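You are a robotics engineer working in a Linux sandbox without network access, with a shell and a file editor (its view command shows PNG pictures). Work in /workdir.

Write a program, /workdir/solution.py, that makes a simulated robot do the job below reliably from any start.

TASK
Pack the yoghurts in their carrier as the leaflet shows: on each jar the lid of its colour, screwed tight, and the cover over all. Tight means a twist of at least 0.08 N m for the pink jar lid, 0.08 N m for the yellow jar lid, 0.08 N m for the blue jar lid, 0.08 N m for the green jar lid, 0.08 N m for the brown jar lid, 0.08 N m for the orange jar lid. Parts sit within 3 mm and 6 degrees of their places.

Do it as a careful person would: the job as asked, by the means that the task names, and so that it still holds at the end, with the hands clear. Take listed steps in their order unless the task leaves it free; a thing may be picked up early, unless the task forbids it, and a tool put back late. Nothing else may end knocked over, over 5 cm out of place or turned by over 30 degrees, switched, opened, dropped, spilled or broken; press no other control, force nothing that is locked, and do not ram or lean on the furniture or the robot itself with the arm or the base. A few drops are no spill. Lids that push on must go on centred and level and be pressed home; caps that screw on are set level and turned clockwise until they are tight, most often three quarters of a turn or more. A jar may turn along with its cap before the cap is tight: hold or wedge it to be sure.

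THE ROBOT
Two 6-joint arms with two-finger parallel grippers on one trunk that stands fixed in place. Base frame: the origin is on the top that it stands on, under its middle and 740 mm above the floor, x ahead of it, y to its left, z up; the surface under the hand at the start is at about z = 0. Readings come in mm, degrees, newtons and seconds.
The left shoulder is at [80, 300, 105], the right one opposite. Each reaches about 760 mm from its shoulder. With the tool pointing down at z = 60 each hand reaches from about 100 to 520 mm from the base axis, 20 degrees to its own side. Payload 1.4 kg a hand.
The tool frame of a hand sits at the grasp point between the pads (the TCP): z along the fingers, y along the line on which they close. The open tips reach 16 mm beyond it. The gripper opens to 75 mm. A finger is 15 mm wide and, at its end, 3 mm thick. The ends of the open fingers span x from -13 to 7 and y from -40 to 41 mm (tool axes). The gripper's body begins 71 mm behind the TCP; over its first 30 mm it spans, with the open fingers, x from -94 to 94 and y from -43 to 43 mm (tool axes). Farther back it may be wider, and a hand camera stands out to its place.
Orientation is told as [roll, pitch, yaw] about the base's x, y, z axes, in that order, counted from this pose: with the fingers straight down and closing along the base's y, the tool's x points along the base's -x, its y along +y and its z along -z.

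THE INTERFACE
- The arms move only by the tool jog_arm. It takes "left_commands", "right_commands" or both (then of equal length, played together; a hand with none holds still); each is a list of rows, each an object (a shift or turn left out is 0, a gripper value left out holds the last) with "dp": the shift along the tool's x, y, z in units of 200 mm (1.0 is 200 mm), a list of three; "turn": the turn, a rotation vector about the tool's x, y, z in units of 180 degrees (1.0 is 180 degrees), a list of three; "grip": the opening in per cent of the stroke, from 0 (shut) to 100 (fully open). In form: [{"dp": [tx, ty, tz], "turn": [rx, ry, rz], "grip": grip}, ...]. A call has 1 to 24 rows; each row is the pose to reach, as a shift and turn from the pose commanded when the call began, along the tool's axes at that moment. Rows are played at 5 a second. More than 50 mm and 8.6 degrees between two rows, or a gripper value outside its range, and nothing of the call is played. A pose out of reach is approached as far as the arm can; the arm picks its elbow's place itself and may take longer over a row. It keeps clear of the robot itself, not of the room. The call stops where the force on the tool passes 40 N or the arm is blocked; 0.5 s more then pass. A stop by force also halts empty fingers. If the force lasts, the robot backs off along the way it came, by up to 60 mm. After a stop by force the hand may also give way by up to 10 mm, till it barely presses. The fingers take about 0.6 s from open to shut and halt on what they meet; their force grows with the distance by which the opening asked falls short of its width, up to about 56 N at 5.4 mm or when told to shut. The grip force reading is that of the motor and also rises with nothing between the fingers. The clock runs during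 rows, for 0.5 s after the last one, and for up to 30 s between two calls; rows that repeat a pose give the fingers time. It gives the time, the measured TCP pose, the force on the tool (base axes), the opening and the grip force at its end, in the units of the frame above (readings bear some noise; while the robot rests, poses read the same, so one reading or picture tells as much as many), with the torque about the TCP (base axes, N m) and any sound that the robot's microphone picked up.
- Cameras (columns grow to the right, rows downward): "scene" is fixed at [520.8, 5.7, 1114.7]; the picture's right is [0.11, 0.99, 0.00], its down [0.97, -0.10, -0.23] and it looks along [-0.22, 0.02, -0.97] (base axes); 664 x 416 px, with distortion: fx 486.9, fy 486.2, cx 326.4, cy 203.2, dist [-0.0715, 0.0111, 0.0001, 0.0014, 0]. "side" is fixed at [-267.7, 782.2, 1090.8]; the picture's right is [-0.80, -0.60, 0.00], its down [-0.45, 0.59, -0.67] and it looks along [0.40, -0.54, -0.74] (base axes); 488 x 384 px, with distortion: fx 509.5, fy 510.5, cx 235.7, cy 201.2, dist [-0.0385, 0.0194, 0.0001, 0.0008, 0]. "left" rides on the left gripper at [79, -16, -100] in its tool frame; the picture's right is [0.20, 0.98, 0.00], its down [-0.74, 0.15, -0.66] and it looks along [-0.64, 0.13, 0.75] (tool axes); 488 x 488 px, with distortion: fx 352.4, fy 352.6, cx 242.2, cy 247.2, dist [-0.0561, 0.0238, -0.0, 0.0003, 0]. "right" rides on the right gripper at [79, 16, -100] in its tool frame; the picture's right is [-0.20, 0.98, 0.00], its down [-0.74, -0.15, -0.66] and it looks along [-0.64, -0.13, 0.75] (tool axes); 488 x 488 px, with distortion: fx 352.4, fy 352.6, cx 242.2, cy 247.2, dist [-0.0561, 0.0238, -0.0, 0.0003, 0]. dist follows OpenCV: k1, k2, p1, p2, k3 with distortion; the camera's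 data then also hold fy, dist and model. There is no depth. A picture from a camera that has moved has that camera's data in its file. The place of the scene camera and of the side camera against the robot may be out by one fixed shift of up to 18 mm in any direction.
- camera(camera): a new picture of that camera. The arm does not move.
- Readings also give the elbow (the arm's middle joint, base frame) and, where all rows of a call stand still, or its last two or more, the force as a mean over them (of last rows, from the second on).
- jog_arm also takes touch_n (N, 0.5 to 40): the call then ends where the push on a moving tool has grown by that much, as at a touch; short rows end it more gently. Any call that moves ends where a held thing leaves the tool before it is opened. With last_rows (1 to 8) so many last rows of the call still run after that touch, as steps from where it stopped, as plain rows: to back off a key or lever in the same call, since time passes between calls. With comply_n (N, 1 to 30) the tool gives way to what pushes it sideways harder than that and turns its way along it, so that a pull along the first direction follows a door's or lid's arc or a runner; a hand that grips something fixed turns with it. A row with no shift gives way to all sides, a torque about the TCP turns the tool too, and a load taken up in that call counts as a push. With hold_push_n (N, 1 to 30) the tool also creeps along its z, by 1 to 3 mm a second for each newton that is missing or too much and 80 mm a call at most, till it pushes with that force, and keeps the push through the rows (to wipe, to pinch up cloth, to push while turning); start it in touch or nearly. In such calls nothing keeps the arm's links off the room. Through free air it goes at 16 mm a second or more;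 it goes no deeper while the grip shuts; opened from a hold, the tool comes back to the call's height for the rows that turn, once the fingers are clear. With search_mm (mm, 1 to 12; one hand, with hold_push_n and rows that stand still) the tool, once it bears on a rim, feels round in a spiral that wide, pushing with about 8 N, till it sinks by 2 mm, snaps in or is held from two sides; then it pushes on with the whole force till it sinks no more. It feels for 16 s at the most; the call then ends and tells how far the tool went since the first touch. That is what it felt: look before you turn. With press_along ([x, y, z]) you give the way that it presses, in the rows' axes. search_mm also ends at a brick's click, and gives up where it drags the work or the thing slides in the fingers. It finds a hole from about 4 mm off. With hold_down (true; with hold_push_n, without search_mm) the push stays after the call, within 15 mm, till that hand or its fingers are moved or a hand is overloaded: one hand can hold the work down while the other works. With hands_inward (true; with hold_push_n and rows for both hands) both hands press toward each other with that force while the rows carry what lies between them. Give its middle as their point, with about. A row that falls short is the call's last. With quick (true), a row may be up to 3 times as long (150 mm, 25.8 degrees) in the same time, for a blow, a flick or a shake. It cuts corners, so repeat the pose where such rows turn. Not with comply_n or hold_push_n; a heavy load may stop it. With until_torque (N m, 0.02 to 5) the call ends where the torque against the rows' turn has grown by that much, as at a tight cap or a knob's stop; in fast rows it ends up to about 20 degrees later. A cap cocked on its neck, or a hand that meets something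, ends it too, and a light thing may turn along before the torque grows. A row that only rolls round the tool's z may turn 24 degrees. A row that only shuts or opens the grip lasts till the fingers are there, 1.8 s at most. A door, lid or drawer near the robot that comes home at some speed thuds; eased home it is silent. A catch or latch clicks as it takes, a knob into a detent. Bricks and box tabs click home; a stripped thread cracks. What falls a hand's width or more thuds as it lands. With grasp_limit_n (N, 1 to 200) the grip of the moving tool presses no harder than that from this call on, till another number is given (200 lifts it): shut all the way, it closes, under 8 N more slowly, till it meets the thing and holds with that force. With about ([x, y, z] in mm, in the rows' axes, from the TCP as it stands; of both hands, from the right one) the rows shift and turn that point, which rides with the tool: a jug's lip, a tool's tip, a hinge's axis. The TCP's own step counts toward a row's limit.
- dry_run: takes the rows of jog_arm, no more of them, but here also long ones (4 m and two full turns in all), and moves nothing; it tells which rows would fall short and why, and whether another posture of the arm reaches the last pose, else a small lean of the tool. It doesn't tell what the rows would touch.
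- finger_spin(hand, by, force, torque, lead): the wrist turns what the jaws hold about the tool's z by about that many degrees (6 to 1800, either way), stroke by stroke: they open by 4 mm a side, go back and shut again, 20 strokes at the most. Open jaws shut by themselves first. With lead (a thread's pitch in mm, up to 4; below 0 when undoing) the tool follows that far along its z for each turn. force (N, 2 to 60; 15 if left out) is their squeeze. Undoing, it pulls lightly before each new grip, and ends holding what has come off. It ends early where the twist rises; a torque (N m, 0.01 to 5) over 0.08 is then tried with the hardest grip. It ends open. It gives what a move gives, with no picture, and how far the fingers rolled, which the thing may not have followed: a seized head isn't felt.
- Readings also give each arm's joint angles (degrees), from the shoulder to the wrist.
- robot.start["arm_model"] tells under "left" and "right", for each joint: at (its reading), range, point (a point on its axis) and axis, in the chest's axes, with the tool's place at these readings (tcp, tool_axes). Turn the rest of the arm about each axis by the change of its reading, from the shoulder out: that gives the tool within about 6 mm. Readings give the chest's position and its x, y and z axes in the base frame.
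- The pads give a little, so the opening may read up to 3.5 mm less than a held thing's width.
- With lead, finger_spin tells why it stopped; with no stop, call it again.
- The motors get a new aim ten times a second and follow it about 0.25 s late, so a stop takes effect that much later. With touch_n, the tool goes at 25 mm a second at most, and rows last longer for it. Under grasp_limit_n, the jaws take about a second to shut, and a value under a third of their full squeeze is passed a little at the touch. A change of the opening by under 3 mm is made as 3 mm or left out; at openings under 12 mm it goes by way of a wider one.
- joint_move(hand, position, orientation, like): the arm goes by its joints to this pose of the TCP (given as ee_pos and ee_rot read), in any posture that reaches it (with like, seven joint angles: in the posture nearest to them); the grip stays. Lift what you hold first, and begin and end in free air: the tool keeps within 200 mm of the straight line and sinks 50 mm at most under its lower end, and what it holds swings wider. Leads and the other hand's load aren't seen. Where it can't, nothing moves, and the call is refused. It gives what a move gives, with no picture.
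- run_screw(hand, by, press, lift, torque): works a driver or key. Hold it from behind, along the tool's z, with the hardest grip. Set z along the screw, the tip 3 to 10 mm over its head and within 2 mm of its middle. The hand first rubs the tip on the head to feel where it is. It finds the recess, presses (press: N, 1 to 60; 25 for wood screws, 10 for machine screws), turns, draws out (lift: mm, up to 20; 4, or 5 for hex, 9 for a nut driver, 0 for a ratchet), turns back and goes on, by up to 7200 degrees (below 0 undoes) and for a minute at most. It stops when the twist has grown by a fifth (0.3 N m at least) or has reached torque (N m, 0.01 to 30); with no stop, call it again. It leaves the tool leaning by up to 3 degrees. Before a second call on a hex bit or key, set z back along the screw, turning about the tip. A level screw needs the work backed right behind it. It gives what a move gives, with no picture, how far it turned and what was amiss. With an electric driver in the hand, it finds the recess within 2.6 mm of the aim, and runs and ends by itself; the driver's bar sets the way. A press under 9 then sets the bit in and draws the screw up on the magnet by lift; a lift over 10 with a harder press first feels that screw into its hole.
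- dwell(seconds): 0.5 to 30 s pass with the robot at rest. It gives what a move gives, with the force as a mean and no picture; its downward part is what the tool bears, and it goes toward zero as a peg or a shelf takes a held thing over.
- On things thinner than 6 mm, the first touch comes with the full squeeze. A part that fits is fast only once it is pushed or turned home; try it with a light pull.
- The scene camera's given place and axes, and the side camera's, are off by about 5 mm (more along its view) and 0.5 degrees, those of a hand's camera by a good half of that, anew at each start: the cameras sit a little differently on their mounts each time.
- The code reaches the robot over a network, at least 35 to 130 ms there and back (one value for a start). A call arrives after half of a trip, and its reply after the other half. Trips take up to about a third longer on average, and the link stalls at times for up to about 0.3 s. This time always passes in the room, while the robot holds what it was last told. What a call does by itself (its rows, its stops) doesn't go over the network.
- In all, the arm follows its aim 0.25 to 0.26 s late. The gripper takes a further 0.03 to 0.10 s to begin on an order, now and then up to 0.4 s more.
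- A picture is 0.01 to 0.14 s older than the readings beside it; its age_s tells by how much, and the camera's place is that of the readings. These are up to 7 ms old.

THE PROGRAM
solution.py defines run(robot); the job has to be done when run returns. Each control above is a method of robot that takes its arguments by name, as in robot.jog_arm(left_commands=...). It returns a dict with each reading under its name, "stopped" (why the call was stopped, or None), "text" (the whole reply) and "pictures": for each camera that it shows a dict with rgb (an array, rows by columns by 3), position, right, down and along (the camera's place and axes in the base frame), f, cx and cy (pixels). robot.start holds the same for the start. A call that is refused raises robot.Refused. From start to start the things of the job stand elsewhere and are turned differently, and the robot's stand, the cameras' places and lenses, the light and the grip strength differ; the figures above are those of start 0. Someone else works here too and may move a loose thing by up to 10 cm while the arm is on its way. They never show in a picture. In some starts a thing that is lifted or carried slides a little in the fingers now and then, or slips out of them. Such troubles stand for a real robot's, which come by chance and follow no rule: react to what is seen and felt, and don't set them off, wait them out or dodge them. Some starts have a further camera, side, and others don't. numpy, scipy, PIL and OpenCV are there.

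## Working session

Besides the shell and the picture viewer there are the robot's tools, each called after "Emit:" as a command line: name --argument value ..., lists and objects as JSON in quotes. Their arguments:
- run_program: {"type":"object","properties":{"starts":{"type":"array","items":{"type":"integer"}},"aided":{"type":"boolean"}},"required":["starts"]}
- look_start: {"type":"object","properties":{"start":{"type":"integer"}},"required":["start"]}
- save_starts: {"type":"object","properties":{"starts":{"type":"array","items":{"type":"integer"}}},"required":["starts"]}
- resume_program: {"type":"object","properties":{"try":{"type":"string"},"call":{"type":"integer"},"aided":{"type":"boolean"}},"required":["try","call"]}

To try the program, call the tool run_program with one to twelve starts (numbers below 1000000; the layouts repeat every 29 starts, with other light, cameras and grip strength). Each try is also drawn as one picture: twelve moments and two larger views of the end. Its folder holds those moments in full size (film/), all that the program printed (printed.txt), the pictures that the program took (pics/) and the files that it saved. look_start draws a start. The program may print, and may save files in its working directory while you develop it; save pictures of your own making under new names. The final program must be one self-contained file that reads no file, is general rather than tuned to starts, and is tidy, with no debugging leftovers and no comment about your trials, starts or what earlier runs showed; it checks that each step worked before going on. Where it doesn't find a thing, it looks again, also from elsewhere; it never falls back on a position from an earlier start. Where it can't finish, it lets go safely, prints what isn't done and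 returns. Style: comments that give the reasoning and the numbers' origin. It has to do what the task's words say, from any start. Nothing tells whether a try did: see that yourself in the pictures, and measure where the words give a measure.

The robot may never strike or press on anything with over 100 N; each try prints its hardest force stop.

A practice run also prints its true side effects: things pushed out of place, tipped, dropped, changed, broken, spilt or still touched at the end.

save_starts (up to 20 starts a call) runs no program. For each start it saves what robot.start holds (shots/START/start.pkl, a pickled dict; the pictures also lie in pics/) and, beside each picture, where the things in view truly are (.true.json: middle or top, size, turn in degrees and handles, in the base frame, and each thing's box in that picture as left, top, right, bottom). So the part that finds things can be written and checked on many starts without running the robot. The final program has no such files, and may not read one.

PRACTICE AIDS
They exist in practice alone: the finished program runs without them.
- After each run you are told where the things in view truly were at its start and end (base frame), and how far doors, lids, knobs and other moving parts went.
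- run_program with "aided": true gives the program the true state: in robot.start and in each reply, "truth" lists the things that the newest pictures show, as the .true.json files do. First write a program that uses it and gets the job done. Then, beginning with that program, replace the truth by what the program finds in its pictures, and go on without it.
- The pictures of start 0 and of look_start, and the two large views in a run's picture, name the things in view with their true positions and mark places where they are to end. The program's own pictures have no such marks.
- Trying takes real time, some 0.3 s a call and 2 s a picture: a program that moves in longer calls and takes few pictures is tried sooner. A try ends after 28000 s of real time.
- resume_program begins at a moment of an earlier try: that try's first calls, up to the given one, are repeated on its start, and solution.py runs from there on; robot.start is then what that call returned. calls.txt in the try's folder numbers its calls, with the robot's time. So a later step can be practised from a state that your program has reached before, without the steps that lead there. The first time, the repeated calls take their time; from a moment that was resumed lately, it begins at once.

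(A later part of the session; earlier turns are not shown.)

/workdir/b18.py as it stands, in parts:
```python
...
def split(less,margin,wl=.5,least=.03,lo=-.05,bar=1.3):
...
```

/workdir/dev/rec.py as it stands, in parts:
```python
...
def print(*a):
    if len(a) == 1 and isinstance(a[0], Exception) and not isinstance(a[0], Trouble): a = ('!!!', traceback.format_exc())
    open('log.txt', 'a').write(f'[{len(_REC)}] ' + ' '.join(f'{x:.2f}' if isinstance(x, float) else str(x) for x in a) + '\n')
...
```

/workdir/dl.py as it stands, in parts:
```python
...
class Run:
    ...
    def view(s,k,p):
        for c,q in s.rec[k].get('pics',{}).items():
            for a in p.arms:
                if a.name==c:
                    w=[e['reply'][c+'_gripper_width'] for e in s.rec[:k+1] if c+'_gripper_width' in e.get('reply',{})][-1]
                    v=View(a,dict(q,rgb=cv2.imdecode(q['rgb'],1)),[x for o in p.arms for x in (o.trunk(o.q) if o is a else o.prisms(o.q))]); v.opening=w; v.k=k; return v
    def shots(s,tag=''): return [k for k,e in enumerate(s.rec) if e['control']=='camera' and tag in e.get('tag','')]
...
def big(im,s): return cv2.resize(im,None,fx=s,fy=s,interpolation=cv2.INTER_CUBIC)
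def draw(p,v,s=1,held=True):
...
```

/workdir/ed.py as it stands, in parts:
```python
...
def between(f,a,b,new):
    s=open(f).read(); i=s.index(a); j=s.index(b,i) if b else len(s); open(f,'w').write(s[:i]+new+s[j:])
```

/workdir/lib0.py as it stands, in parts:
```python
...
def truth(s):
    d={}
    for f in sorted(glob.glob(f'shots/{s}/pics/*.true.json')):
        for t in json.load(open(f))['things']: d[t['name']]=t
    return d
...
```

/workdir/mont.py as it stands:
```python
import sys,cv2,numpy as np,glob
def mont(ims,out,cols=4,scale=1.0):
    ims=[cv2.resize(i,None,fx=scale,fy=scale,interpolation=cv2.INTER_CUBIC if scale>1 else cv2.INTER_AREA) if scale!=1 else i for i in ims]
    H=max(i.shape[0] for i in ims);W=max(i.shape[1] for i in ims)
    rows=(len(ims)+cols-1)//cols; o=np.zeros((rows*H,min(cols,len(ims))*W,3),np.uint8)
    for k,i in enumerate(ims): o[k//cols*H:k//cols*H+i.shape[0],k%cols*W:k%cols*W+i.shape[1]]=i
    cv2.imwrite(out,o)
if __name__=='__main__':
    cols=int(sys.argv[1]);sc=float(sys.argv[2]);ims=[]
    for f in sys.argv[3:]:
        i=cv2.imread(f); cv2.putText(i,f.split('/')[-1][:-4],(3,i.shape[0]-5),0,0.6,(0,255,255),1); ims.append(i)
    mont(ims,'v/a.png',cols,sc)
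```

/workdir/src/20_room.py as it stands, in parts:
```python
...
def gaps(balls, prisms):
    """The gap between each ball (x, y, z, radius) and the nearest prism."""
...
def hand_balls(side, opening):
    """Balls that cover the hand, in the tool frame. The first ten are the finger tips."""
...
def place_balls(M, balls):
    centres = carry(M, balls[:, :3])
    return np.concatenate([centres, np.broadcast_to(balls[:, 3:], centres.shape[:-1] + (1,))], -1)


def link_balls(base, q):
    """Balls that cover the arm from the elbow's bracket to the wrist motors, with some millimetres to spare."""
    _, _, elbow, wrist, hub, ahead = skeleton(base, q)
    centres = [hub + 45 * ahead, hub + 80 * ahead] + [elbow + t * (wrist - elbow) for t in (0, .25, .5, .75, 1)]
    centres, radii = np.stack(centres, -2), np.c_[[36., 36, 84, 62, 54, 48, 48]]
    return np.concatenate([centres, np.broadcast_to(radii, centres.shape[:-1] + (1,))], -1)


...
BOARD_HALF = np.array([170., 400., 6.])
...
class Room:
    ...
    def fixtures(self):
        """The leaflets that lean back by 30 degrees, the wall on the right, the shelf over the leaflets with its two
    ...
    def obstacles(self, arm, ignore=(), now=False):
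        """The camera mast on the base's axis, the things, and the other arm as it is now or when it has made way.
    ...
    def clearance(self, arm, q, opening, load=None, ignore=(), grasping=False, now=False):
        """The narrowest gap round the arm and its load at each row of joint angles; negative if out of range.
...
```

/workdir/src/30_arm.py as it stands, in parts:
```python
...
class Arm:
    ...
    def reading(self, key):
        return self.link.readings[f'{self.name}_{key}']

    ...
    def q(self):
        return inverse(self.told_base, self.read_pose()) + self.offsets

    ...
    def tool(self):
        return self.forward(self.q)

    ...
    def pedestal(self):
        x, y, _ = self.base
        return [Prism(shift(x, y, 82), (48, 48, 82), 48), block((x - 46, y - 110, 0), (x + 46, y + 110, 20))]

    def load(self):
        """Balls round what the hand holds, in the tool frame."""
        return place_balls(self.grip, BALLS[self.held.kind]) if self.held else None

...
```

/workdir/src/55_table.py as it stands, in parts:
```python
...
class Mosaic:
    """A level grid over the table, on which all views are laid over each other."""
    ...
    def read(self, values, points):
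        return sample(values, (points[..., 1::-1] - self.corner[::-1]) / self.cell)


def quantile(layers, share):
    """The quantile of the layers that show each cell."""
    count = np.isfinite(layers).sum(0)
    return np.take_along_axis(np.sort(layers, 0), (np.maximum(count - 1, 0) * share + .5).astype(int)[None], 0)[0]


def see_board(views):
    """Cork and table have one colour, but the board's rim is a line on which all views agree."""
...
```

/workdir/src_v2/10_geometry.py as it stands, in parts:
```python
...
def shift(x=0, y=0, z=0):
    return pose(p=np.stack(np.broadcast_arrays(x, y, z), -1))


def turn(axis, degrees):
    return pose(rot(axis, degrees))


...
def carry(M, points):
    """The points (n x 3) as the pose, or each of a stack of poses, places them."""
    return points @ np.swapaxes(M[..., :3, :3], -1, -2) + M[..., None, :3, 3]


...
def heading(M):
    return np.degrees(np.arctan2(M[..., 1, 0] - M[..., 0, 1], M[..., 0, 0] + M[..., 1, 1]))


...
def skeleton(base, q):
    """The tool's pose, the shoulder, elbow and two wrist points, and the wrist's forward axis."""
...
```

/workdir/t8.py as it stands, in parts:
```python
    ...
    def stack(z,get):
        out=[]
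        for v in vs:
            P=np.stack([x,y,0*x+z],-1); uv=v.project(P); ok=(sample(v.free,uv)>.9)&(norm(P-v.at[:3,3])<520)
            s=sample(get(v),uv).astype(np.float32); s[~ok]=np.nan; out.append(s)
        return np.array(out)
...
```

View /workdir/m225.png

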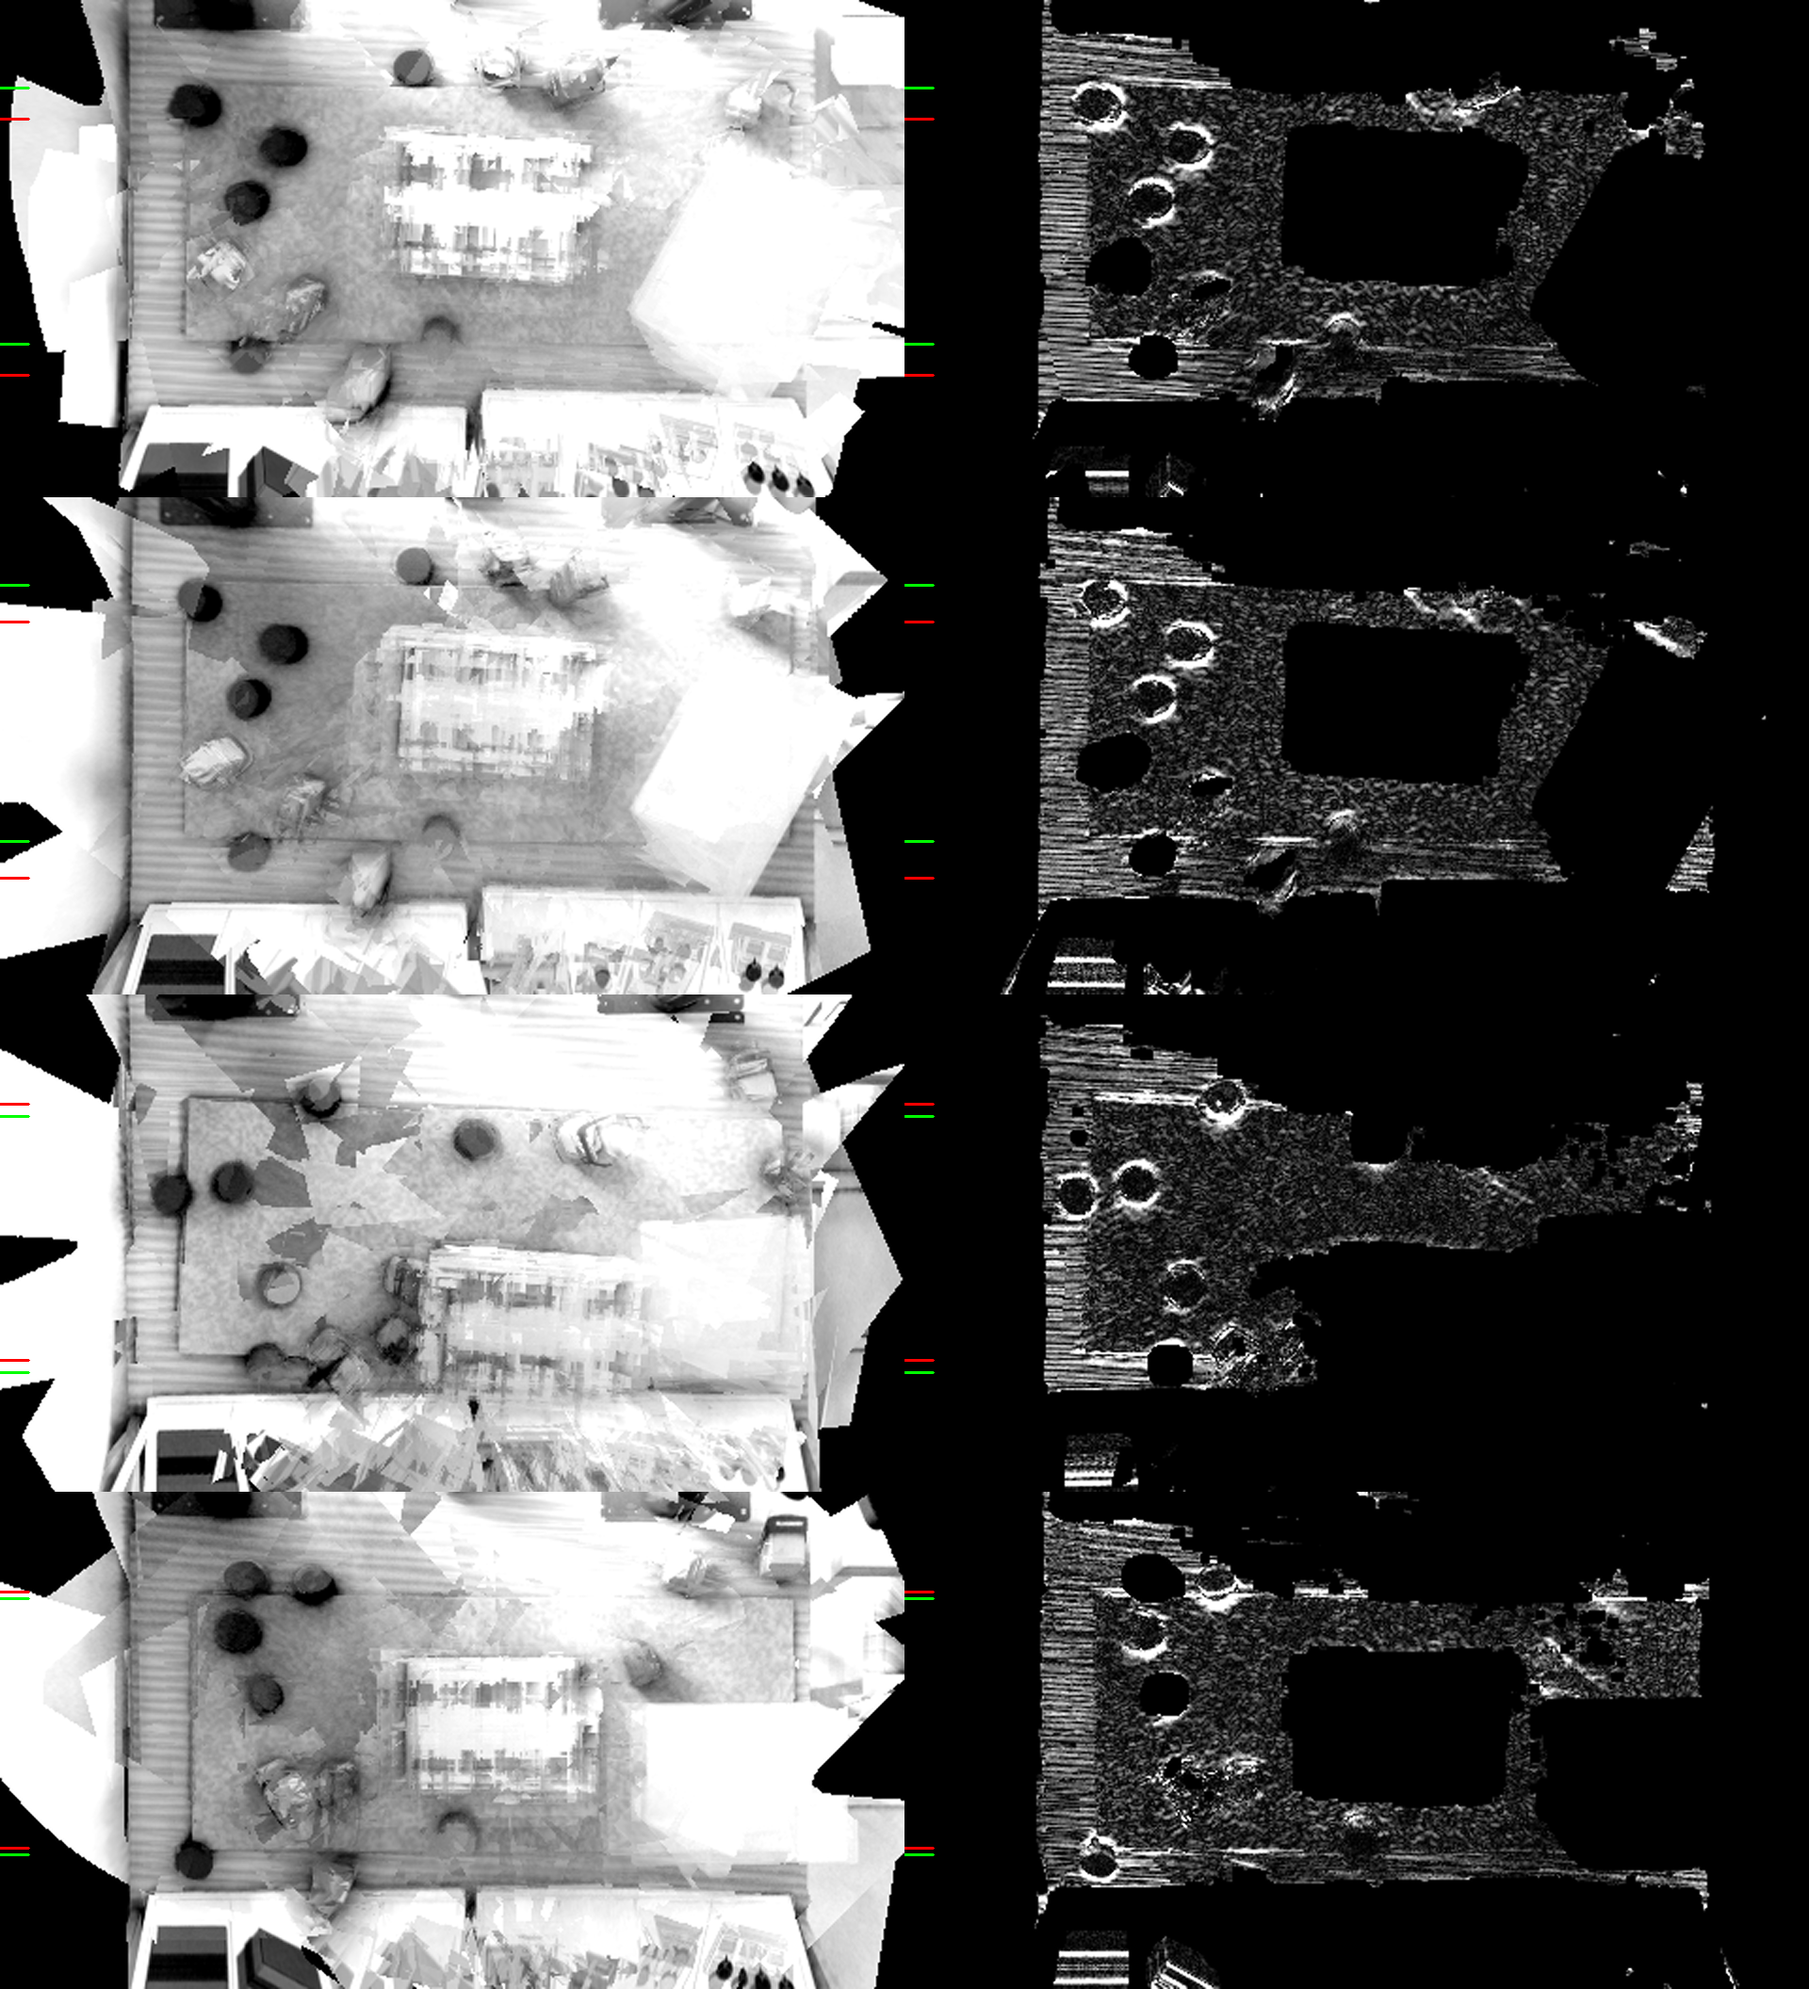

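```bash
cd /workdir && cat > c4.py <<'E'
from dl import *
out=pickle.load(open('boards.pkl','rb'))
mosaic=Mosaic(12,2.5)
def fit(slopes,stripes=None,w=0):
    offsets, fits = np.arange(-130, 131.), []
    for yaw in np.arange(-10, 10.1, .5):
        frame, score, middle = shift(370, 0, BOARD_HALF[2]) @ turn(2, yaw), 0, np.zeros(3)
        marg=[]
        for k in 0, 1:
            points = np.zeros((2, len(offsets), 100, 3))
            points[..., k] = (offsets + [[-BOARD_HALF[k]], [BOARD_HALF[k]]])[..., None]
            points[..., 1 - k] = np.linspace(-.9, .9, 100) * BOARD_HALF[1 - k]
            lines = np.sqrt(mosaic.read(slopes[k], carry(frame, points)).mean(2)).sum(0)
            if stripes is not None:
                st=np.array([-1,1.])[:,None,None,None]*np.eye(3)[k]
                lines=lines+w*sum(np.sign(d)*mosaic.read(stripes,carry(frame,points+d*st)) for d in (-18,-8,8,18)).mean(2).sum(0)/2
            score, middle[k] = score + lines.max(), offsets[lines.argmax()]
            marg.append(lines.max()-lines[abs(offsets-middle[k])>15].max())
        fits.append((score, frame @ shift(*middle),marg))
    return max(fits, key=lambda fit: fit[0])[1:]
ims=[]
for d,T,b,L,B,c,C,_ in out:
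    L=L.astype(np.float32); B=B.astype(np.float32); blue=quantile(B,.5)
    g=[np.nan_to_num(np.minimum(abs(quantile(np.gradient(L,axis=k),.5)),.15)) for k in (1,2)]
    s=''
    e=[cv2.blur(np.minimum(x,.06)**2,(9,3)) for x in g]
    for thr,w in (-.2,0),(-.1,0),(-.1,.1),(-.1,.3):
        wood = cv2.erode((blue<thr).astype(np.uint8),np.ones((5,5)))
        stripes=wood*((e[0]-e[1])/(e[0]+e[1]+1e-4)-.4)
        at,marg=fit([wood*x for x in g],stripes.astype(np.float32),w)
        s+=f' | {at[0,3]-T["centre"][0]:4.0f} {at[1,3]-T["centre"][1]:4.0f} {heading(at)-T["yaw"]-90:4.1f} m {marg[0]:.2f} {marg[1]:.2f}'
    print(f'{d[5:]:12}',s)
    if d[5:] in ('015_start7','021_start36','021_start38','021_start39'): ims.append(cv2.cvtColor(big(np.clip(128+stripes*200,0,255).astype(np.uint8),2),cv2.COLOR_GRAY2BGR))
mont(ims,'m226.png',2)
E
time python3 c4.py
```

```text
015_start1    |   -7    1  0.0 m 0.06 0.18 |   -8    1 -0.5 m 0.05 0.16 |   -8    1 -0.5 m 0.08 0.17 |   -8   -4 -0.5 m 0.13 0.27
015_start10   |   -2    2 -0.5 m 0.10 0.23 |   -2    2 -0.5 m 0.08 0.26 |   -2    2 -0.5 m 0.16 0.24 |   -4   -5 -0.5 m 0.29 0.25
015_start11   |   -2   -3  0.0 m 0.10 0.29 |   -2   -3  0.0 m 0.10 0.28 |   -2   -3  0.0 m 0.17 0.22 |   -2   -3  0.0 m 0.26 0.10
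015_start13   |   -2   -3  0.0 m 0.13 0.14 |   -2   -3  0.0 m 0.13 0.13 |   -2   -3  0.0 m 0.24 0.16 |   -2   -9  0.0 m 0.40 0.16
015_start14   |   -4   -0 -0.5 m 0.10 0.20 |   -8   -1  0.0 m 0.13 0.18 |   -8   -7  0.0 m 0.20 0.18 |   -8   -7  0.0 m 0.27 0.13
015_start2    |   -4   -1  0.0 m 0.16 0.20 |   -5   -1  0.0 m 0.17 0.19 |   -5   -1  0.0 m 0.26 0.21 |   -5   -1  0.0 m 0.42 0.12
015_start4    |   -5   -2  0.0 m 0.11 0.27 |   -5   -2  0.0 m 0.09 0.28 |   -5   -2  0.0 m 0.17 0.24 |   -5   -2  0.0 m 0.26 0.17
015_start7    |   41   -5  3.0 m 0.03 0.12 |   -4   -2  0.5 m 0.06 0.08 |   -4   -2  0.5 m 0.14 0.09 |   -4  -12  0.5 m 0.28 0.15
015_start8    |   -4   -3  0.0 m 0.10 0.25 |   -4   -3  0.0 m 0.10 0.25 |   -4   -3  0.0 m 0.16 0.22 |   -4   -3  0.0 m 0.26 0.09
015_start9    |   -3   -1  0.0 m 0.12 0.15 |  -10   -1  0.0 m 0.13 0.16 |  -10   -1  0.0 m 0.16 0.11 |   -4   -9  0.0 m 0.23 0.12
016_start11   |   -4   -1  0.0 m 0.10 0.32 |   -4   -1  0.0 m 0.09 0.28 |   -4   -1  0.0 m 0.16 0.29 |   -4   -1  0.0 m 0.22 0.25
016_start14   |   -1   -1 -0.5 m 0.12 0.21 |   -4   -0  0.0 m 0.12 0.15 |   -4   -0  0.0 m 0.19 0.15 |   -4   -1  0.0 m 0.32 0.03
016_start15   |   -4    2  0.0 m 0.14 0.21 |   -4    2  0.0 m 0.18 0.22 |   -4    2  0.0 m 0.22 0.20 |   -4    2  0.0 m 0.31 0.15
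016_start19   |   -4   -2 -0.5 m 0.12 0.14 |   -4    2 -0.5 m 0.15 0.17 |   -4    2 -0.5 m 0.20 0.16 |   -4   -2 -0.5 m 0.28 0.14
016_start2    |   -1   -1  0.0 m 0.12 0.21 |   -0    0  0.5 m 0.12 0.19 |   -2   -1  0.0 m 0.20 0.25 |   -2   -6  0.0 m 0.28 0.32
016_start25   |    3    1 -0.5 m 0.08 0.18 |    3    3 -1.0 m 0.07 0.21 |    2    3 -1.0 m 0.14 0.22 |    2    3 -1.0 m 0.25 0.21
016_start28   |   -5    0  0.0 m 0.09 0.19 |   -5    0  0.0 m 0.09 0.18 |   -5    0  0.0 m 0.17 0.11 |   -5   -8  0.0 m 0.27 0.14
016_start4    |   -5    3 -0.5 m 0.09 0.10 |   -6    3  0.0 m 0.08 0.12 |   -6    3  0.0 m 0.13 0.09 |   -5   -3 -0.5 m 0.22 0.09
019_start11   |   -2   -4  0.5 m 0.10 0.26 |   -2   -4  0.5 m 0.09 0.24 |   -2   -4  0.5 m 0.17 0.14 |   -2   17  0.5 m 0.30 0.10
019_start17   |    1   -3  0.0 m 0.08 0.09 |    0   -1  0.0 m 0.07 0.01 |    0   -3  0.0 m 0.14 0.04 |    0  -11  0.0 m 0.20 0.17
019_start2    |   -3    2 -0.5 m 0.16 0.19 |   -7    2 -0.5 m 0.13 0.17 |   -7    2 -0.5 m 0.21 0.15 |   -5   -4  0.0 m 0.33 0.22
019_start23   |   -7   -6  0.0 m 0.17 0.09 |   -7   -6  0.0 m 0.16 0.09 |   -7   -6  0.0 m 0.21 0.15 |   -7   -6  0.0 m 0.30 0.23
019_start27   |   -5    4 -0.5 m 0.09 0.33 |   -5    4 -0.5 m 0.08 0.22 |   -5    4 -0.5 m 0.11 0.26 |   -2   -4  0.5 m 0.14 0.23
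019_start28   |   -5    0  0.0 m 0.07 0.20 |   -7    0  0.0 m 0.07 0.19 |   -5    0  0.0 m 0.15 0.10 |   -5  -15 -0.5 m 0.29 0.16
019_start3    |   -5    2 -0.5 m 0.11 0.14 |   -6    2 -0.5 m 0.09 0.12 |   -5    2 -0.5 m 0.14 0.12 |   -5    3 -0.5 m 0.25 0.08
019_start5    |   -3   -2  0.5 m 0.06 0.26 |   -2   -2  0.5 m 0.05 0.25 |   -3   -2  0.5 m 0.11 0.27 |   -3   -2  0.5 m 0.18 0.25
021_start16   |   -7    2 -0.5 m 0.04 0.14 |   -5    2  0.0 m 0.09 0.12 |   -5   -6  0.0 m 0.12 0.14 |   -4   -6  0.0 m 0.18 0.22
021_start29   |   -6    1 -0.5 m 0.10 0.12 |   -9    1 -1.0 m 0.07 0.15 |   -6    1 -0.5 m 0.17 0.12 |   -6    1 -0.5 m 0.29 0.08
021_start30   |   -5   -1  0.0 m 0.08 0.39 |   -5   -1  0.0 m 0.09 0.37 |   -5   -1  0.0 m 0.12 0.30 |   -5   -1  0.0 m 0.18 0.16
021_start35   |   -6   -2  0.0 m 0.09 0.12 |   -7   -1  0.5 m 0.05 0.13 |   -6   -2  0.0 m 0.13 0.11 |   -4   -4 -0.5 m 0.21 0.06
021_start36   |   48   -3  1.0 m 0.00 0.15 |   -3   -2  0.5 m 0.07 0.12 |   -3   -3  0.5 m 0.17 0.11 |   -1  -14  0.0 m 0.29 0.18
021_start37   |    0   -4  0.0 m 0.11 0.23 |    0   -4  0.0 m 0.11 0.23 |    0   -4  0.0 m 0.18 0.18 |    2  -10 -0.5 m 0.25 0.25
021_start38   |  -17   -6  1.5 m 0.06 0.17 |  -16   -0  1.5 m 0.09 0.17 |   -9   -4  0.0 m 0.10 0.16 |   -4  -11 -0.5 m 0.18 0.19
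021_start39   |   -8   -4  0.5 m 0.05 0.23 |   -5   -2 -0.5 m 0.11 0.25 |   -5   -2 -0.5 m 0.17 0.20 |   -5   -8 -0.5 m 0.27 0.19
021_start41   |   -4   -1  0.0 m 0.10 0.22 |   -4   -1  0.0 m 0.11 0.21 |   -4   -1  0.0 m 0.18 0.18 |   -4   -1  0.0 m 0.29 0.10
real	3m15.994s
user	3m13.208s
sys	0m2.263s
```

View /workdir/m226.png

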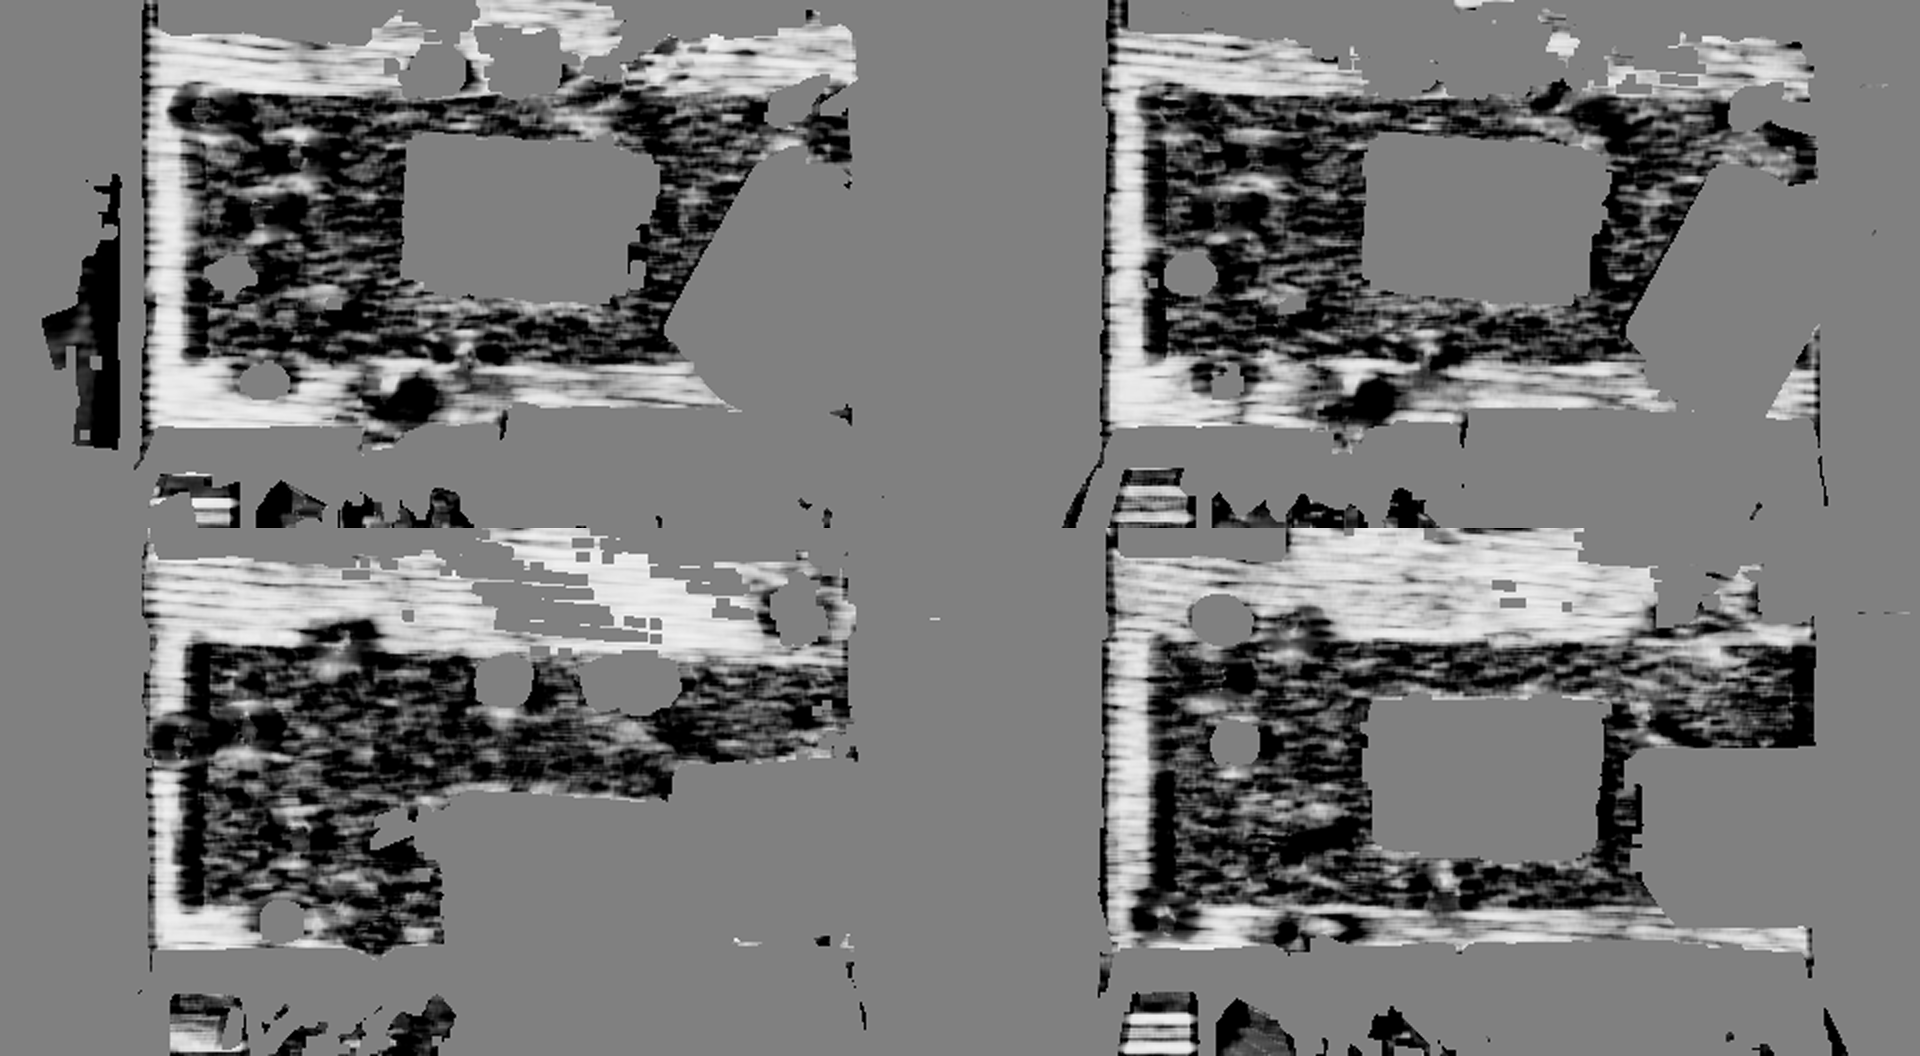

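```bash
cd /workdir && cat > e1.py <<'E'
from ed import *
between('src/55_table.py','def see_board(views):','def see_fixtures','''def see_board(views):
    """Cork and table have one colour, but the board's rim is a line on which all views agree, and the table's grain
    runs from side to side while the cork has none."""
    mosaic = Mosaic(2 * BOARD_HALF[2], 2.5)
    layers = mosaic.layers(views, lambda view: view.lightness)
    wood = (quantile(mosaic.layers(views, lambda view: view.blueness), .5) < -.1).astype(np.uint8)
    wood = cv2.erode(wood, np.ones((5, 5)))     # the leaflets' feet are such lines too, but white on one side
    slopes = [wood * np.nan_to_num(np.minimum(abs(quantile(np.gradient(layers, axis=k), .5)), .15)) for k in (1, 2)]
    across, along = (cv2.blur(np.minimum(slope, .06) ** 2, (9, 3)) for slope in slopes)
    grain = wood * ((across - along) / (across + along + 1e-4) - .4)
    offsets, fits = np.arange(-160, 161), []
    for yaw in np.arange(-10, 10.1, .5):
        frame, score, middle = shift(370, 0, BOARD_HALF[2]) @ turn(2, yaw), 0, np.zeros(3)
        for k, weight in (0, .1), (1, .05):
            points = np.zeros((2, len(offsets), 100, 3))
            points[..., k] = (offsets + [[-BOARD_HALF[k]], [BOARD_HALF[k]]])[..., None]
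            points[..., 1 - k] = np.linspace(-.9, .9, 100) * BOARD_HALF[1 - k]
            rims, grains = (mosaic.read(image, carry(frame, points)).mean(2) for image in (slopes[k], grain))
            fit = np.sqrt(rims).sum(0)          # both rims must show
            fit += weight * sum(np.sign(d) * np.roll(grains[0] - grains[1], d) for d in (-18, -8, 8, 18))
            score, middle[k] = score + fit.max(), offsets[fit.argmax()]
        fits.append((score, frame @ shift(*middle)))
    return max(fits, key=lambda fit: fit[0])[1]


''')
E
cat ed.py; python3 e1.py; sed -n 28,60p src/55_table.py
cat > c5.py <<'E'
from dl import *
out=pickle.load(open('boards.pkl','rb'))
for d,T,b,L,B,c,C,_ in out:
    seq=[L.astype(np.float32),B.astype(np.float32)]
    Mosaic.layers=lambda s,v,i: seq.pop(0)
    t=time.time(); at=see_board([])
    print(f'{d[5:]:12} {at[0,3]-T["centre"][0]:4.0f} {at[1,3]-T["centre"][1]:4.0f} {heading(at)-T["yaw"]-90:4.1f}',end=' | ')
print(time.time()-t)
E
python3 c5.py
```

```text
def sub(f,pairs):
    s=open(f).read()
    for a,b in pairs:
        assert a in s,(f,a)
        s=s.replace(a,b)
    open(f,'w').write(s)
def between(f,a,b,new):
    s=open(f).read(); i=s.index(a); j=s.index(b,i) if b else len(s); open(f,'w').write(s[:i]+new+s[j:])
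    count = np.isfinite(layers).sum(0)
    return np.take_along_axis(np.sort(layers, 0), (np.maximum(count - 1, 0) * share + .5).astype(int)[None], 0)[0]


def see_board(views):
    """Cork and table have one colour, but the board's rim is a line on which all views agree, and the table's grain
    runs from side to side while the cork has none."""
    mosaic = Mosaic(2 * BOARD_HALF[2], 2.5)
    layers = mosaic.layers(views, lambda view: view.lightness)
    wood = (quantile(mosaic.layers(views, lambda view: view.blueness), .5) < -.1).astype(np.uint8)
    wood = cv2.erode(wood, np.ones((5, 5)))     # the leaflets' feet are such lines too, but white on one side
    slopes = [wood * np.nan_to_num(np.minimum(abs(quantile(np.gradient(layers, axis=k), .5)), .15)) for k in (1, 2)]
    across, along = (cv2.blur(np.minimum(slope, .06) ** 2, (9, 3)) for slope in slopes)
    grain = wood * ((across - along) / (across + along + 1e-4) - .4)
    offsets, fits = np.arange(-160, 161), []
    for yaw in np.arange(-10, 10.1, .5):
        frame, score, middle = shift(370, 0, BOARD_HALF[2]) @ turn(2, yaw), 0, np.zeros(3)
        for k, weight in (0, .1), (1, .05):
            points = np.zeros((2, len(offsets), 100, 3))
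            points[..., k] = (offsets + [[-BOARD_HALF[k]], [BOARD_HALF[k]]])[..., None]
            points[..., 1 - k] = np.linspace(-.9, .9, 100) * BOARD_HALF[1 - k]
            rims, grains = (mosaic.read(image, carry(frame, points)).mean(2) for image in (slopes[k], grain))
            fit = np.sqrt(rims).sum(0)          # both rims must show
            fit += weight * sum(np.sign(d) * np.roll(grains[0] - grains[1], d) for d in (-18, -8, 8, 18))
            score, middle[k] = score + fit.max(), offsets[fit.argmax()]
        fits.append((score, frame @ shift(*middle)))
    return max(fits, key=lambda fit: fit[0])[1]


def see_fixtures(views, board):
    """The feet of the two leaflets and of the wall: lines beyond the board at which the wood ends. Between the table
    and the wall there is a gap of some 15 mm. The lines are square to each other, so all three tell the wall's way."""
    mosaic = Mosaic(0, 2.5)
015_start1     -8    1 -0.5 | 015_start10    -3    2 -0.5 | 015_start11    -2   -3  0.0 | 015_start13    -2   -3  0.0 | 015_start14    -8   -7  0.0 | 015_start2     -5   -1  0.0 | 015_start4     -5   -2  0.0 | 015_start7     -4   -2  0.5 | 015_start8     -4   -3  0.0 | 015_start9    -10   -1  0.0 | 016_start11    -4   -1  0.0 | 016_start14    -4   -0  0.0 | 016_start15    -4    2  0.0 | 016_start19    -4    2 -0.5 | 016_start2     -2   -1  0.0 | 016_start25     2    3 -1.0 | 016_start28    -5   -7 -0.5 | 016_start4     -7    3  0.0 | 019_start11    -2   -4  0.5 | 019_start17     0   -3  0.0 | 019_start2     -7    2 -0.5 | 019_start23    -7   -6  0.0 | 019_start27    -5    4 -0.5 | 019_start28    -5    0  0.0 | 019_start3     -5    2 -0.5 | 019_start5     -3   -2  0.5 | 021_start16    -5   -6  0.0 | 021_start29    -6    1 -0.5 | 021_start30    -5   -1  0.0 | 021_start35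    -6   -2  0.0 | 021_start36    -3   -3  0.5 | 021_start37     0   -4  0.0 | 021_start38    -3   -4 -0.5 | 021_start39    -5   -2 -0.5 | 021_start41    -4   -1  0.0 | 0.7475361824035645
```

```bash
cd /workdir && cat > c6.py <<'E'
from dl import *
r=Run('021_start29')
for k in range(86,99):
    e=r.rec[k]; p=r.at(k); a=p.arms[0]
    s=skeleton(a.base,a.q)
    print(k,e['control'],e['tag'][-22:],'q',a.q.round(),'elbow',s[2].round(),'wrist',s[3].round(),'hub',s[4].round(),'tool',a.tool[:3,3].round(),a.reading('ft_force'))
    if 'leant' in e['reply'].get('text',''): print('    ',[l for l in e['reply']['text'].split('\n') if 'leant' in l])
p=r.at(92); a=p.arms[0]
print([(n,t['centre'],t['yaw']) for n,t in p.truth.items()])
lb=link_balls(a.base,a.q)
print(lb)
for name,pr in [('obst',p.room.obstacles(a)),('fix',p.room.fixtures()),('ped',a.pedestal())]:
    print(name,gaps(lb,pr))
hb=place_balls(a.tool,hand_balls(1,50))
print(gaps(hb,a.pedestal()).min(), p.room.clearance(a,a.q,50))
ims=[draw(r.at(k),r.at(k).view) for k in r.shots() if 85<k<100]
mont(ims,'m227.png',3)
E
python3 c6.py; ls runs/021_start29 runs/021_start29/film; grep -n "leant" runs/*/log.txt | cut -c1-150 | awk -F: '{print $1}' | sort | uniq -c
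```

```text
86 camera /pack/fetch/take q [ 83. -22. 136.  75. -31. -76.] elbow [ 51. 221. 351.] wrist [ 81. 468. 309.] hub [ 80. 457. 235.] tool [125. 417.  74.] [0.9, -1.4, -3.6]
87 jog_arm /pack/set_down q [ 80.  11. 139.  68. -47.  41.] elbow [ 73. 372. 366.] wrist [102. 544. 183.] hub [ 94. 499. 125.] tool [219. 393.  73.] [0.3, -0.3, 0.3]
88 camera /pack/set_down q [ 80.  11. 139.  68. -47.  41.] elbow [ 73. 372. 366.] wrist [102. 544. 183.] hub [ 94. 499. 125.] tool [219. 393.  73.] [0.3, -0.3, 0.3]
89 jog_arm /pack/set_down q [ 70.   9. 146.  55. -54.  56.] elbow [ 82. 360. 368.] wrist [136. 508. 170.] hub [123. 473. 106.] tool [252. 368.  61.] [-2.2, 0.9, -2.6]
90 jog_arm /pack/set_down q [ 70.  11. 146.  53. -55.  56.] elbow [ 84. 367. 366.] wrist [135. 509. 164.] hub [123. 474. 100.] tool [252. 370.  55.] [-0.8, -4.2, 14.8]
     ['the left forearm leant on something, up to 26 N']
91 jog_arm /pack/set_down q [ 70.  10. 146.  54. -54.  56.] elbow [ 83. 363. 367.] wrist [135. 509. 168.] hub [122. 474. 103.] tool [251. 370.  57.] [1.1, -0.8, 2.7]
     ['the left forearm leant on something, up to 27 N']
92 jog_arm /pack/set_down q [ 70.  10. 146.  54. -54.  56.] elbow [ 83. 363. 367.] wrist [135. 508. 168.] hub [123. 474. 104.] tool [252. 370.  58.] [-0.2, -0.4, 0.0]
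     ['the left forearm leant on something, up to 4 N']
93 jog_arm /pack/set_down q [ 83.  12. 137.  73. -47.  40.] elbow [ 70. 376. 365.] wrist [ 92. 551. 185.] hub [ 86. 502. 130.] tool [215. 398.  85.] [1.2, -0.6, -0.4]
94 dry_run /pack/fetch q [ 83.  12. 137.  73. -47.  40.] elbow [ 70. 376. 365.] wrist [ 92. 551. 185.] hub [ 86. 502. 130.] tool [215. 398.  85.] [1.2, -0.6, -0.4]
95 dry_run /pack/fetch q [ 83.  12. 137.  73. -47.  40.] elbow [ 70. 376. 365.] wrist [ 92. 551. 185.] hub [ 86. 502. 130.] tool [215. 398.  85.] [1.2, -0.6, -0.4]
96 jog_arm /pack/fetch/locate q [ 59. -13. 117.  65. -38.  -8.] elbow [ 41. 268. 364.] wrist [170. 484. 364.] hub [177. 497. 292.] tool [253. 432. 152.] [-0.5, 3.5, 2.0]
97 jog_arm /pack/fetch/locate q [ 43. -27. 122.  72. -24. -61.] elbow [-14. 232. 341.] wrist [168. 401. 383.] hub [181. 413. 311.] tool [217. 401. 144.] [1.1, -0.6, 0.8]
98 camera /pack/fetch/locate q [ 43. -27. 122.  72. -24. -61.] elbow [-14. 232. 341.] wrist [168. 401. 383.] hub [181. 413. 311.] tool [217. 401. 144.] [1.1, -0.6, 0.8]
[('yoghurt carrier', [362.0, 26.0, 30.0], -90.0), ('pink yoghurt jar', [256.0, 368.0, 50.0], 126.0), ('yellow yoghurt jar', [478.0, -174.0, 50.0], 127.0), ('blue yoghurt jar', [310.0, 271.0, 50.0], 176.0), ('green yoghurt jar', [499.0, -368.0, 50.0], -64.0), ('brown yoghurt jar', [215.0, 80.0, 50.0], -50.0), ('orange yoghurt jar', [323.0, -361.0, 50.0], -173.0), ('carrier cover', [442.0, 298.0, 56.0], -90.0), ('pink jar lid', [525.0, -68.0, 20.0], 156.0), ('yellow jar lid', [209.0, -351.0, 20.0], -108.0), ('blue jar lid', [203.0, -219.0, 20.0], -150.0), ('green jar lid', [553.0, -279.0, 16.0], 76.0), ('brown jar lid', [392.0, -137.0, 20.0], -3.0), ('orange jar lid', [226.0, -66.0, 20.0], 117.0), ('yoghurt leaflet', [682.0, 246.0, 133.0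], -90.0), ('jar board', [372.0, 26.0, 6.0], -90.0), ('carton leaflet', [701.0, -192.0, 133.0], -90.0), ('fountain leaflet', [701.0, -192.0, 523.0], -90.0), ('drying tree leaflet', [701.0, 244.0, 523.0], -90.0), ('apple', [-102.0, 754.0, 87.0], -160.0), ('orange', [-170.0, 728.0, 92.0], -86.0)]
[[136.11 510.7   81.34  36.  ]
 [146.4  539.3   63.99  36.  ]
 [ 82.89 362.78 367.07  84.  ]
 [ 95.99 399.19 317.28  62.  ]
 [109.1  435.61 267.5   54.  ]
 [122.2  472.03 217.71  48.  ]
 [135.3  508.45 167.92  48.  ]]
obst [30. 30. 30. 30. 30. 30. 30.]
fix [30. 30. 30. 30. 30. 30. 30.]
ped [30. 30. 30. 30. 30. 30. 30.]
23.82760842814413 12.300632058628548
runs/021_start29:
calls.txt
film
film.png
log.txt
pics
printed.txt
rec.pkl
solution.py

runs/021_start29/film:
00_0s.png
01_44s.png
02_72s.png
03_146s.png
04_218s.png
05_306s.png
06_379s.png
07_525s.png
08_730s.png
09_951s.png
10_1059s.png
11_1193s.png
      3 runs/019_start23/log.txt
      7 runs/019_start28/log.txt
      3 runs/021_start29/log.txt
```

```bash
cd /workdir && ls start0/pics shots/0/pics shots/29/pics 2>/dev/null; cat > c7.py <<'E'
from dl import *
import json
r=Run('021_start29')
p=r.at(90); a=p.arms[0]; s=skeleton(a.base,a.q); lb=link_balls(a.base,a.q)
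ims=[]
for c,q in r.rec[0]['pics'].items():
    if c in('scene','side'):
        im=np.ascontiguousarray(cv2.imdecode(q['rgb'],1)[...,::-1]); S=2.5; im=big(im,S)
        def pr(P):
            d=np.asarray(P,float)-q['position']; z=d@np.array(q['along'])
            return np.stack([q['cx']+q['f']*(d@np.array(q['right']))/z,q['cy']+q['f']*(d@np.array(q['down']))/z],-1),z
        for b in lb:
            uv,z=pr(b[:3]); cv2.circle(im,tuple(int(x) for x in uv*S),int(S*q['f']*b[3]/z),(0,0,255),1)
            uv,z=pr(b[:3]*[1,1,0]); cv2.circle(im,tuple(int(x) for x in uv*S),3,(0,255,0),-1)
        ims.append(im)
for i,im in enumerate(ims): cv2.imwrite(f'm{227+i}.png',im)
print(len(ims))
E
python3 c7.py; grep -n -B2 -A1 "leant" runs/019_start28/log.txt runs/019_start23/log.txt | cut -c1-200
```

```text
shots/0/pics:
000_left.json
000_left.png
000_left.true.json
000_right.json
000_right.png
000_right.true.json
000_scene.json
000_scene.png
000_scene.true.json
000_side.json
000_side.png
000_side.true.json

shots/29/pics:
000_left.json
000_left.png
000_left.true.json
000_right.json
000_right.png
000_right.true.json
000_scene.json
000_scene.png
000_scene.true.json
000_side.json
000_side.png
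000_side.true.json

start0/pics:
000_left.json
000_left.png
000_right.json
000_right.png
000_scene.json
000_scene.png
000_side.json
000_side.png
2
runs/019_start28/log.txt-103-[375] locate -> 1 views blue lid [ 201. -202.   23.] tilt 25 err [-1. -2.  6.] truetilt 25
runs/019_start28/log.txt-104-[376] take right pitch -30 h 12 askew 0
runs/019_start28/log.txt:105:[377] !! the right forearm leant on something, up to 21 N
runs/019_start28/log.txt-106-[377] !! stopped stopped in row 5 (right hand): the arm was blocked; the commanded pose is now the measured one
runs/019_start28/log.txt-107-[377] the right arm was stopped: stopped in row 5 (right hand): the arm was blocked; the commanded pose is now the measured one
runs/019_start28/log.txt:108:[378] !! the right forearm leant on something, up to 6 N
runs/019_start28/log.txt-109-[382] locate -> 1 views blue lid [ 201. -201.   22.] tilt 24 err [-1. -1.  5.] truetilt 25
runs/019_start28/log.txt-110-[383] take right pitch -30 h 12 askew 0
runs/019_start28/log.txt:111:[384] !! the right forearm leant on something, up to 6 N
runs/019_start28/log.txt:112:[389] !! the right forearm leant on something, up to 11 N
runs/019_start28/log.txt:113:[390] !! the right forearm leant on something, up to 8 N
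runs/019_start28/log.txt:114:[391] !! the right forearm leant on something, up to 8 N
runs/019_start28/log.txt:115:[392] !! the right forearm leant on something, up to 8 N
runs/019_start28/log.txt-116-[393] take -> w 48.0 pitch -28 h 11 grip [ 0.   0.2 12.8] blue lid [ 193. -218.   69.] tilt 20 err [-3. -1.  2.] truetilt 21
--
runs/019_start23/log.txt-50-[906] the pink jar was not found
runs/019_start23/log.txt-51-[906] find ['pink jar']
runs/019_start23/log.txt:52:[957] !! the left forearm leant on something, up to 8 N
runs/019_start23/log.txt-53-[957] !! stopped stopped in row 4 (left hand): the force on the tool passed its limit at 40 N (the readings are from after the stop); the commanded pose is now the measured
runs/019_start23/log.txt-54-[957] the left arm was stopped: stopped in row 4 (left hand): the force on the tool passed its limit at 40 N (the readings are from after the stop); the commanded pose is n
runs/019_start23/log.txt:55:[958] !! the left forearm leant on something, up to 33 N
runs/019_start23/log.txt-56-[958] !! stopped stopped in row 6 (left hand): the arm was blocked; the commanded pose is now the measured one
--
runs/019_start23/log.txt-58-[990] the pink jar was not found
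runs/019_start23/log.txt-59-[990] find ['pink jar']
runs/019_start23/log.txt:60:[1042] !! the left forearm leant on something, up to 15 N
runs/019_start23/log.txt-61-[1042] !! stopped stopped in row 12 (left hand): the arm was blocked; the commanded pose is now the measured one
```

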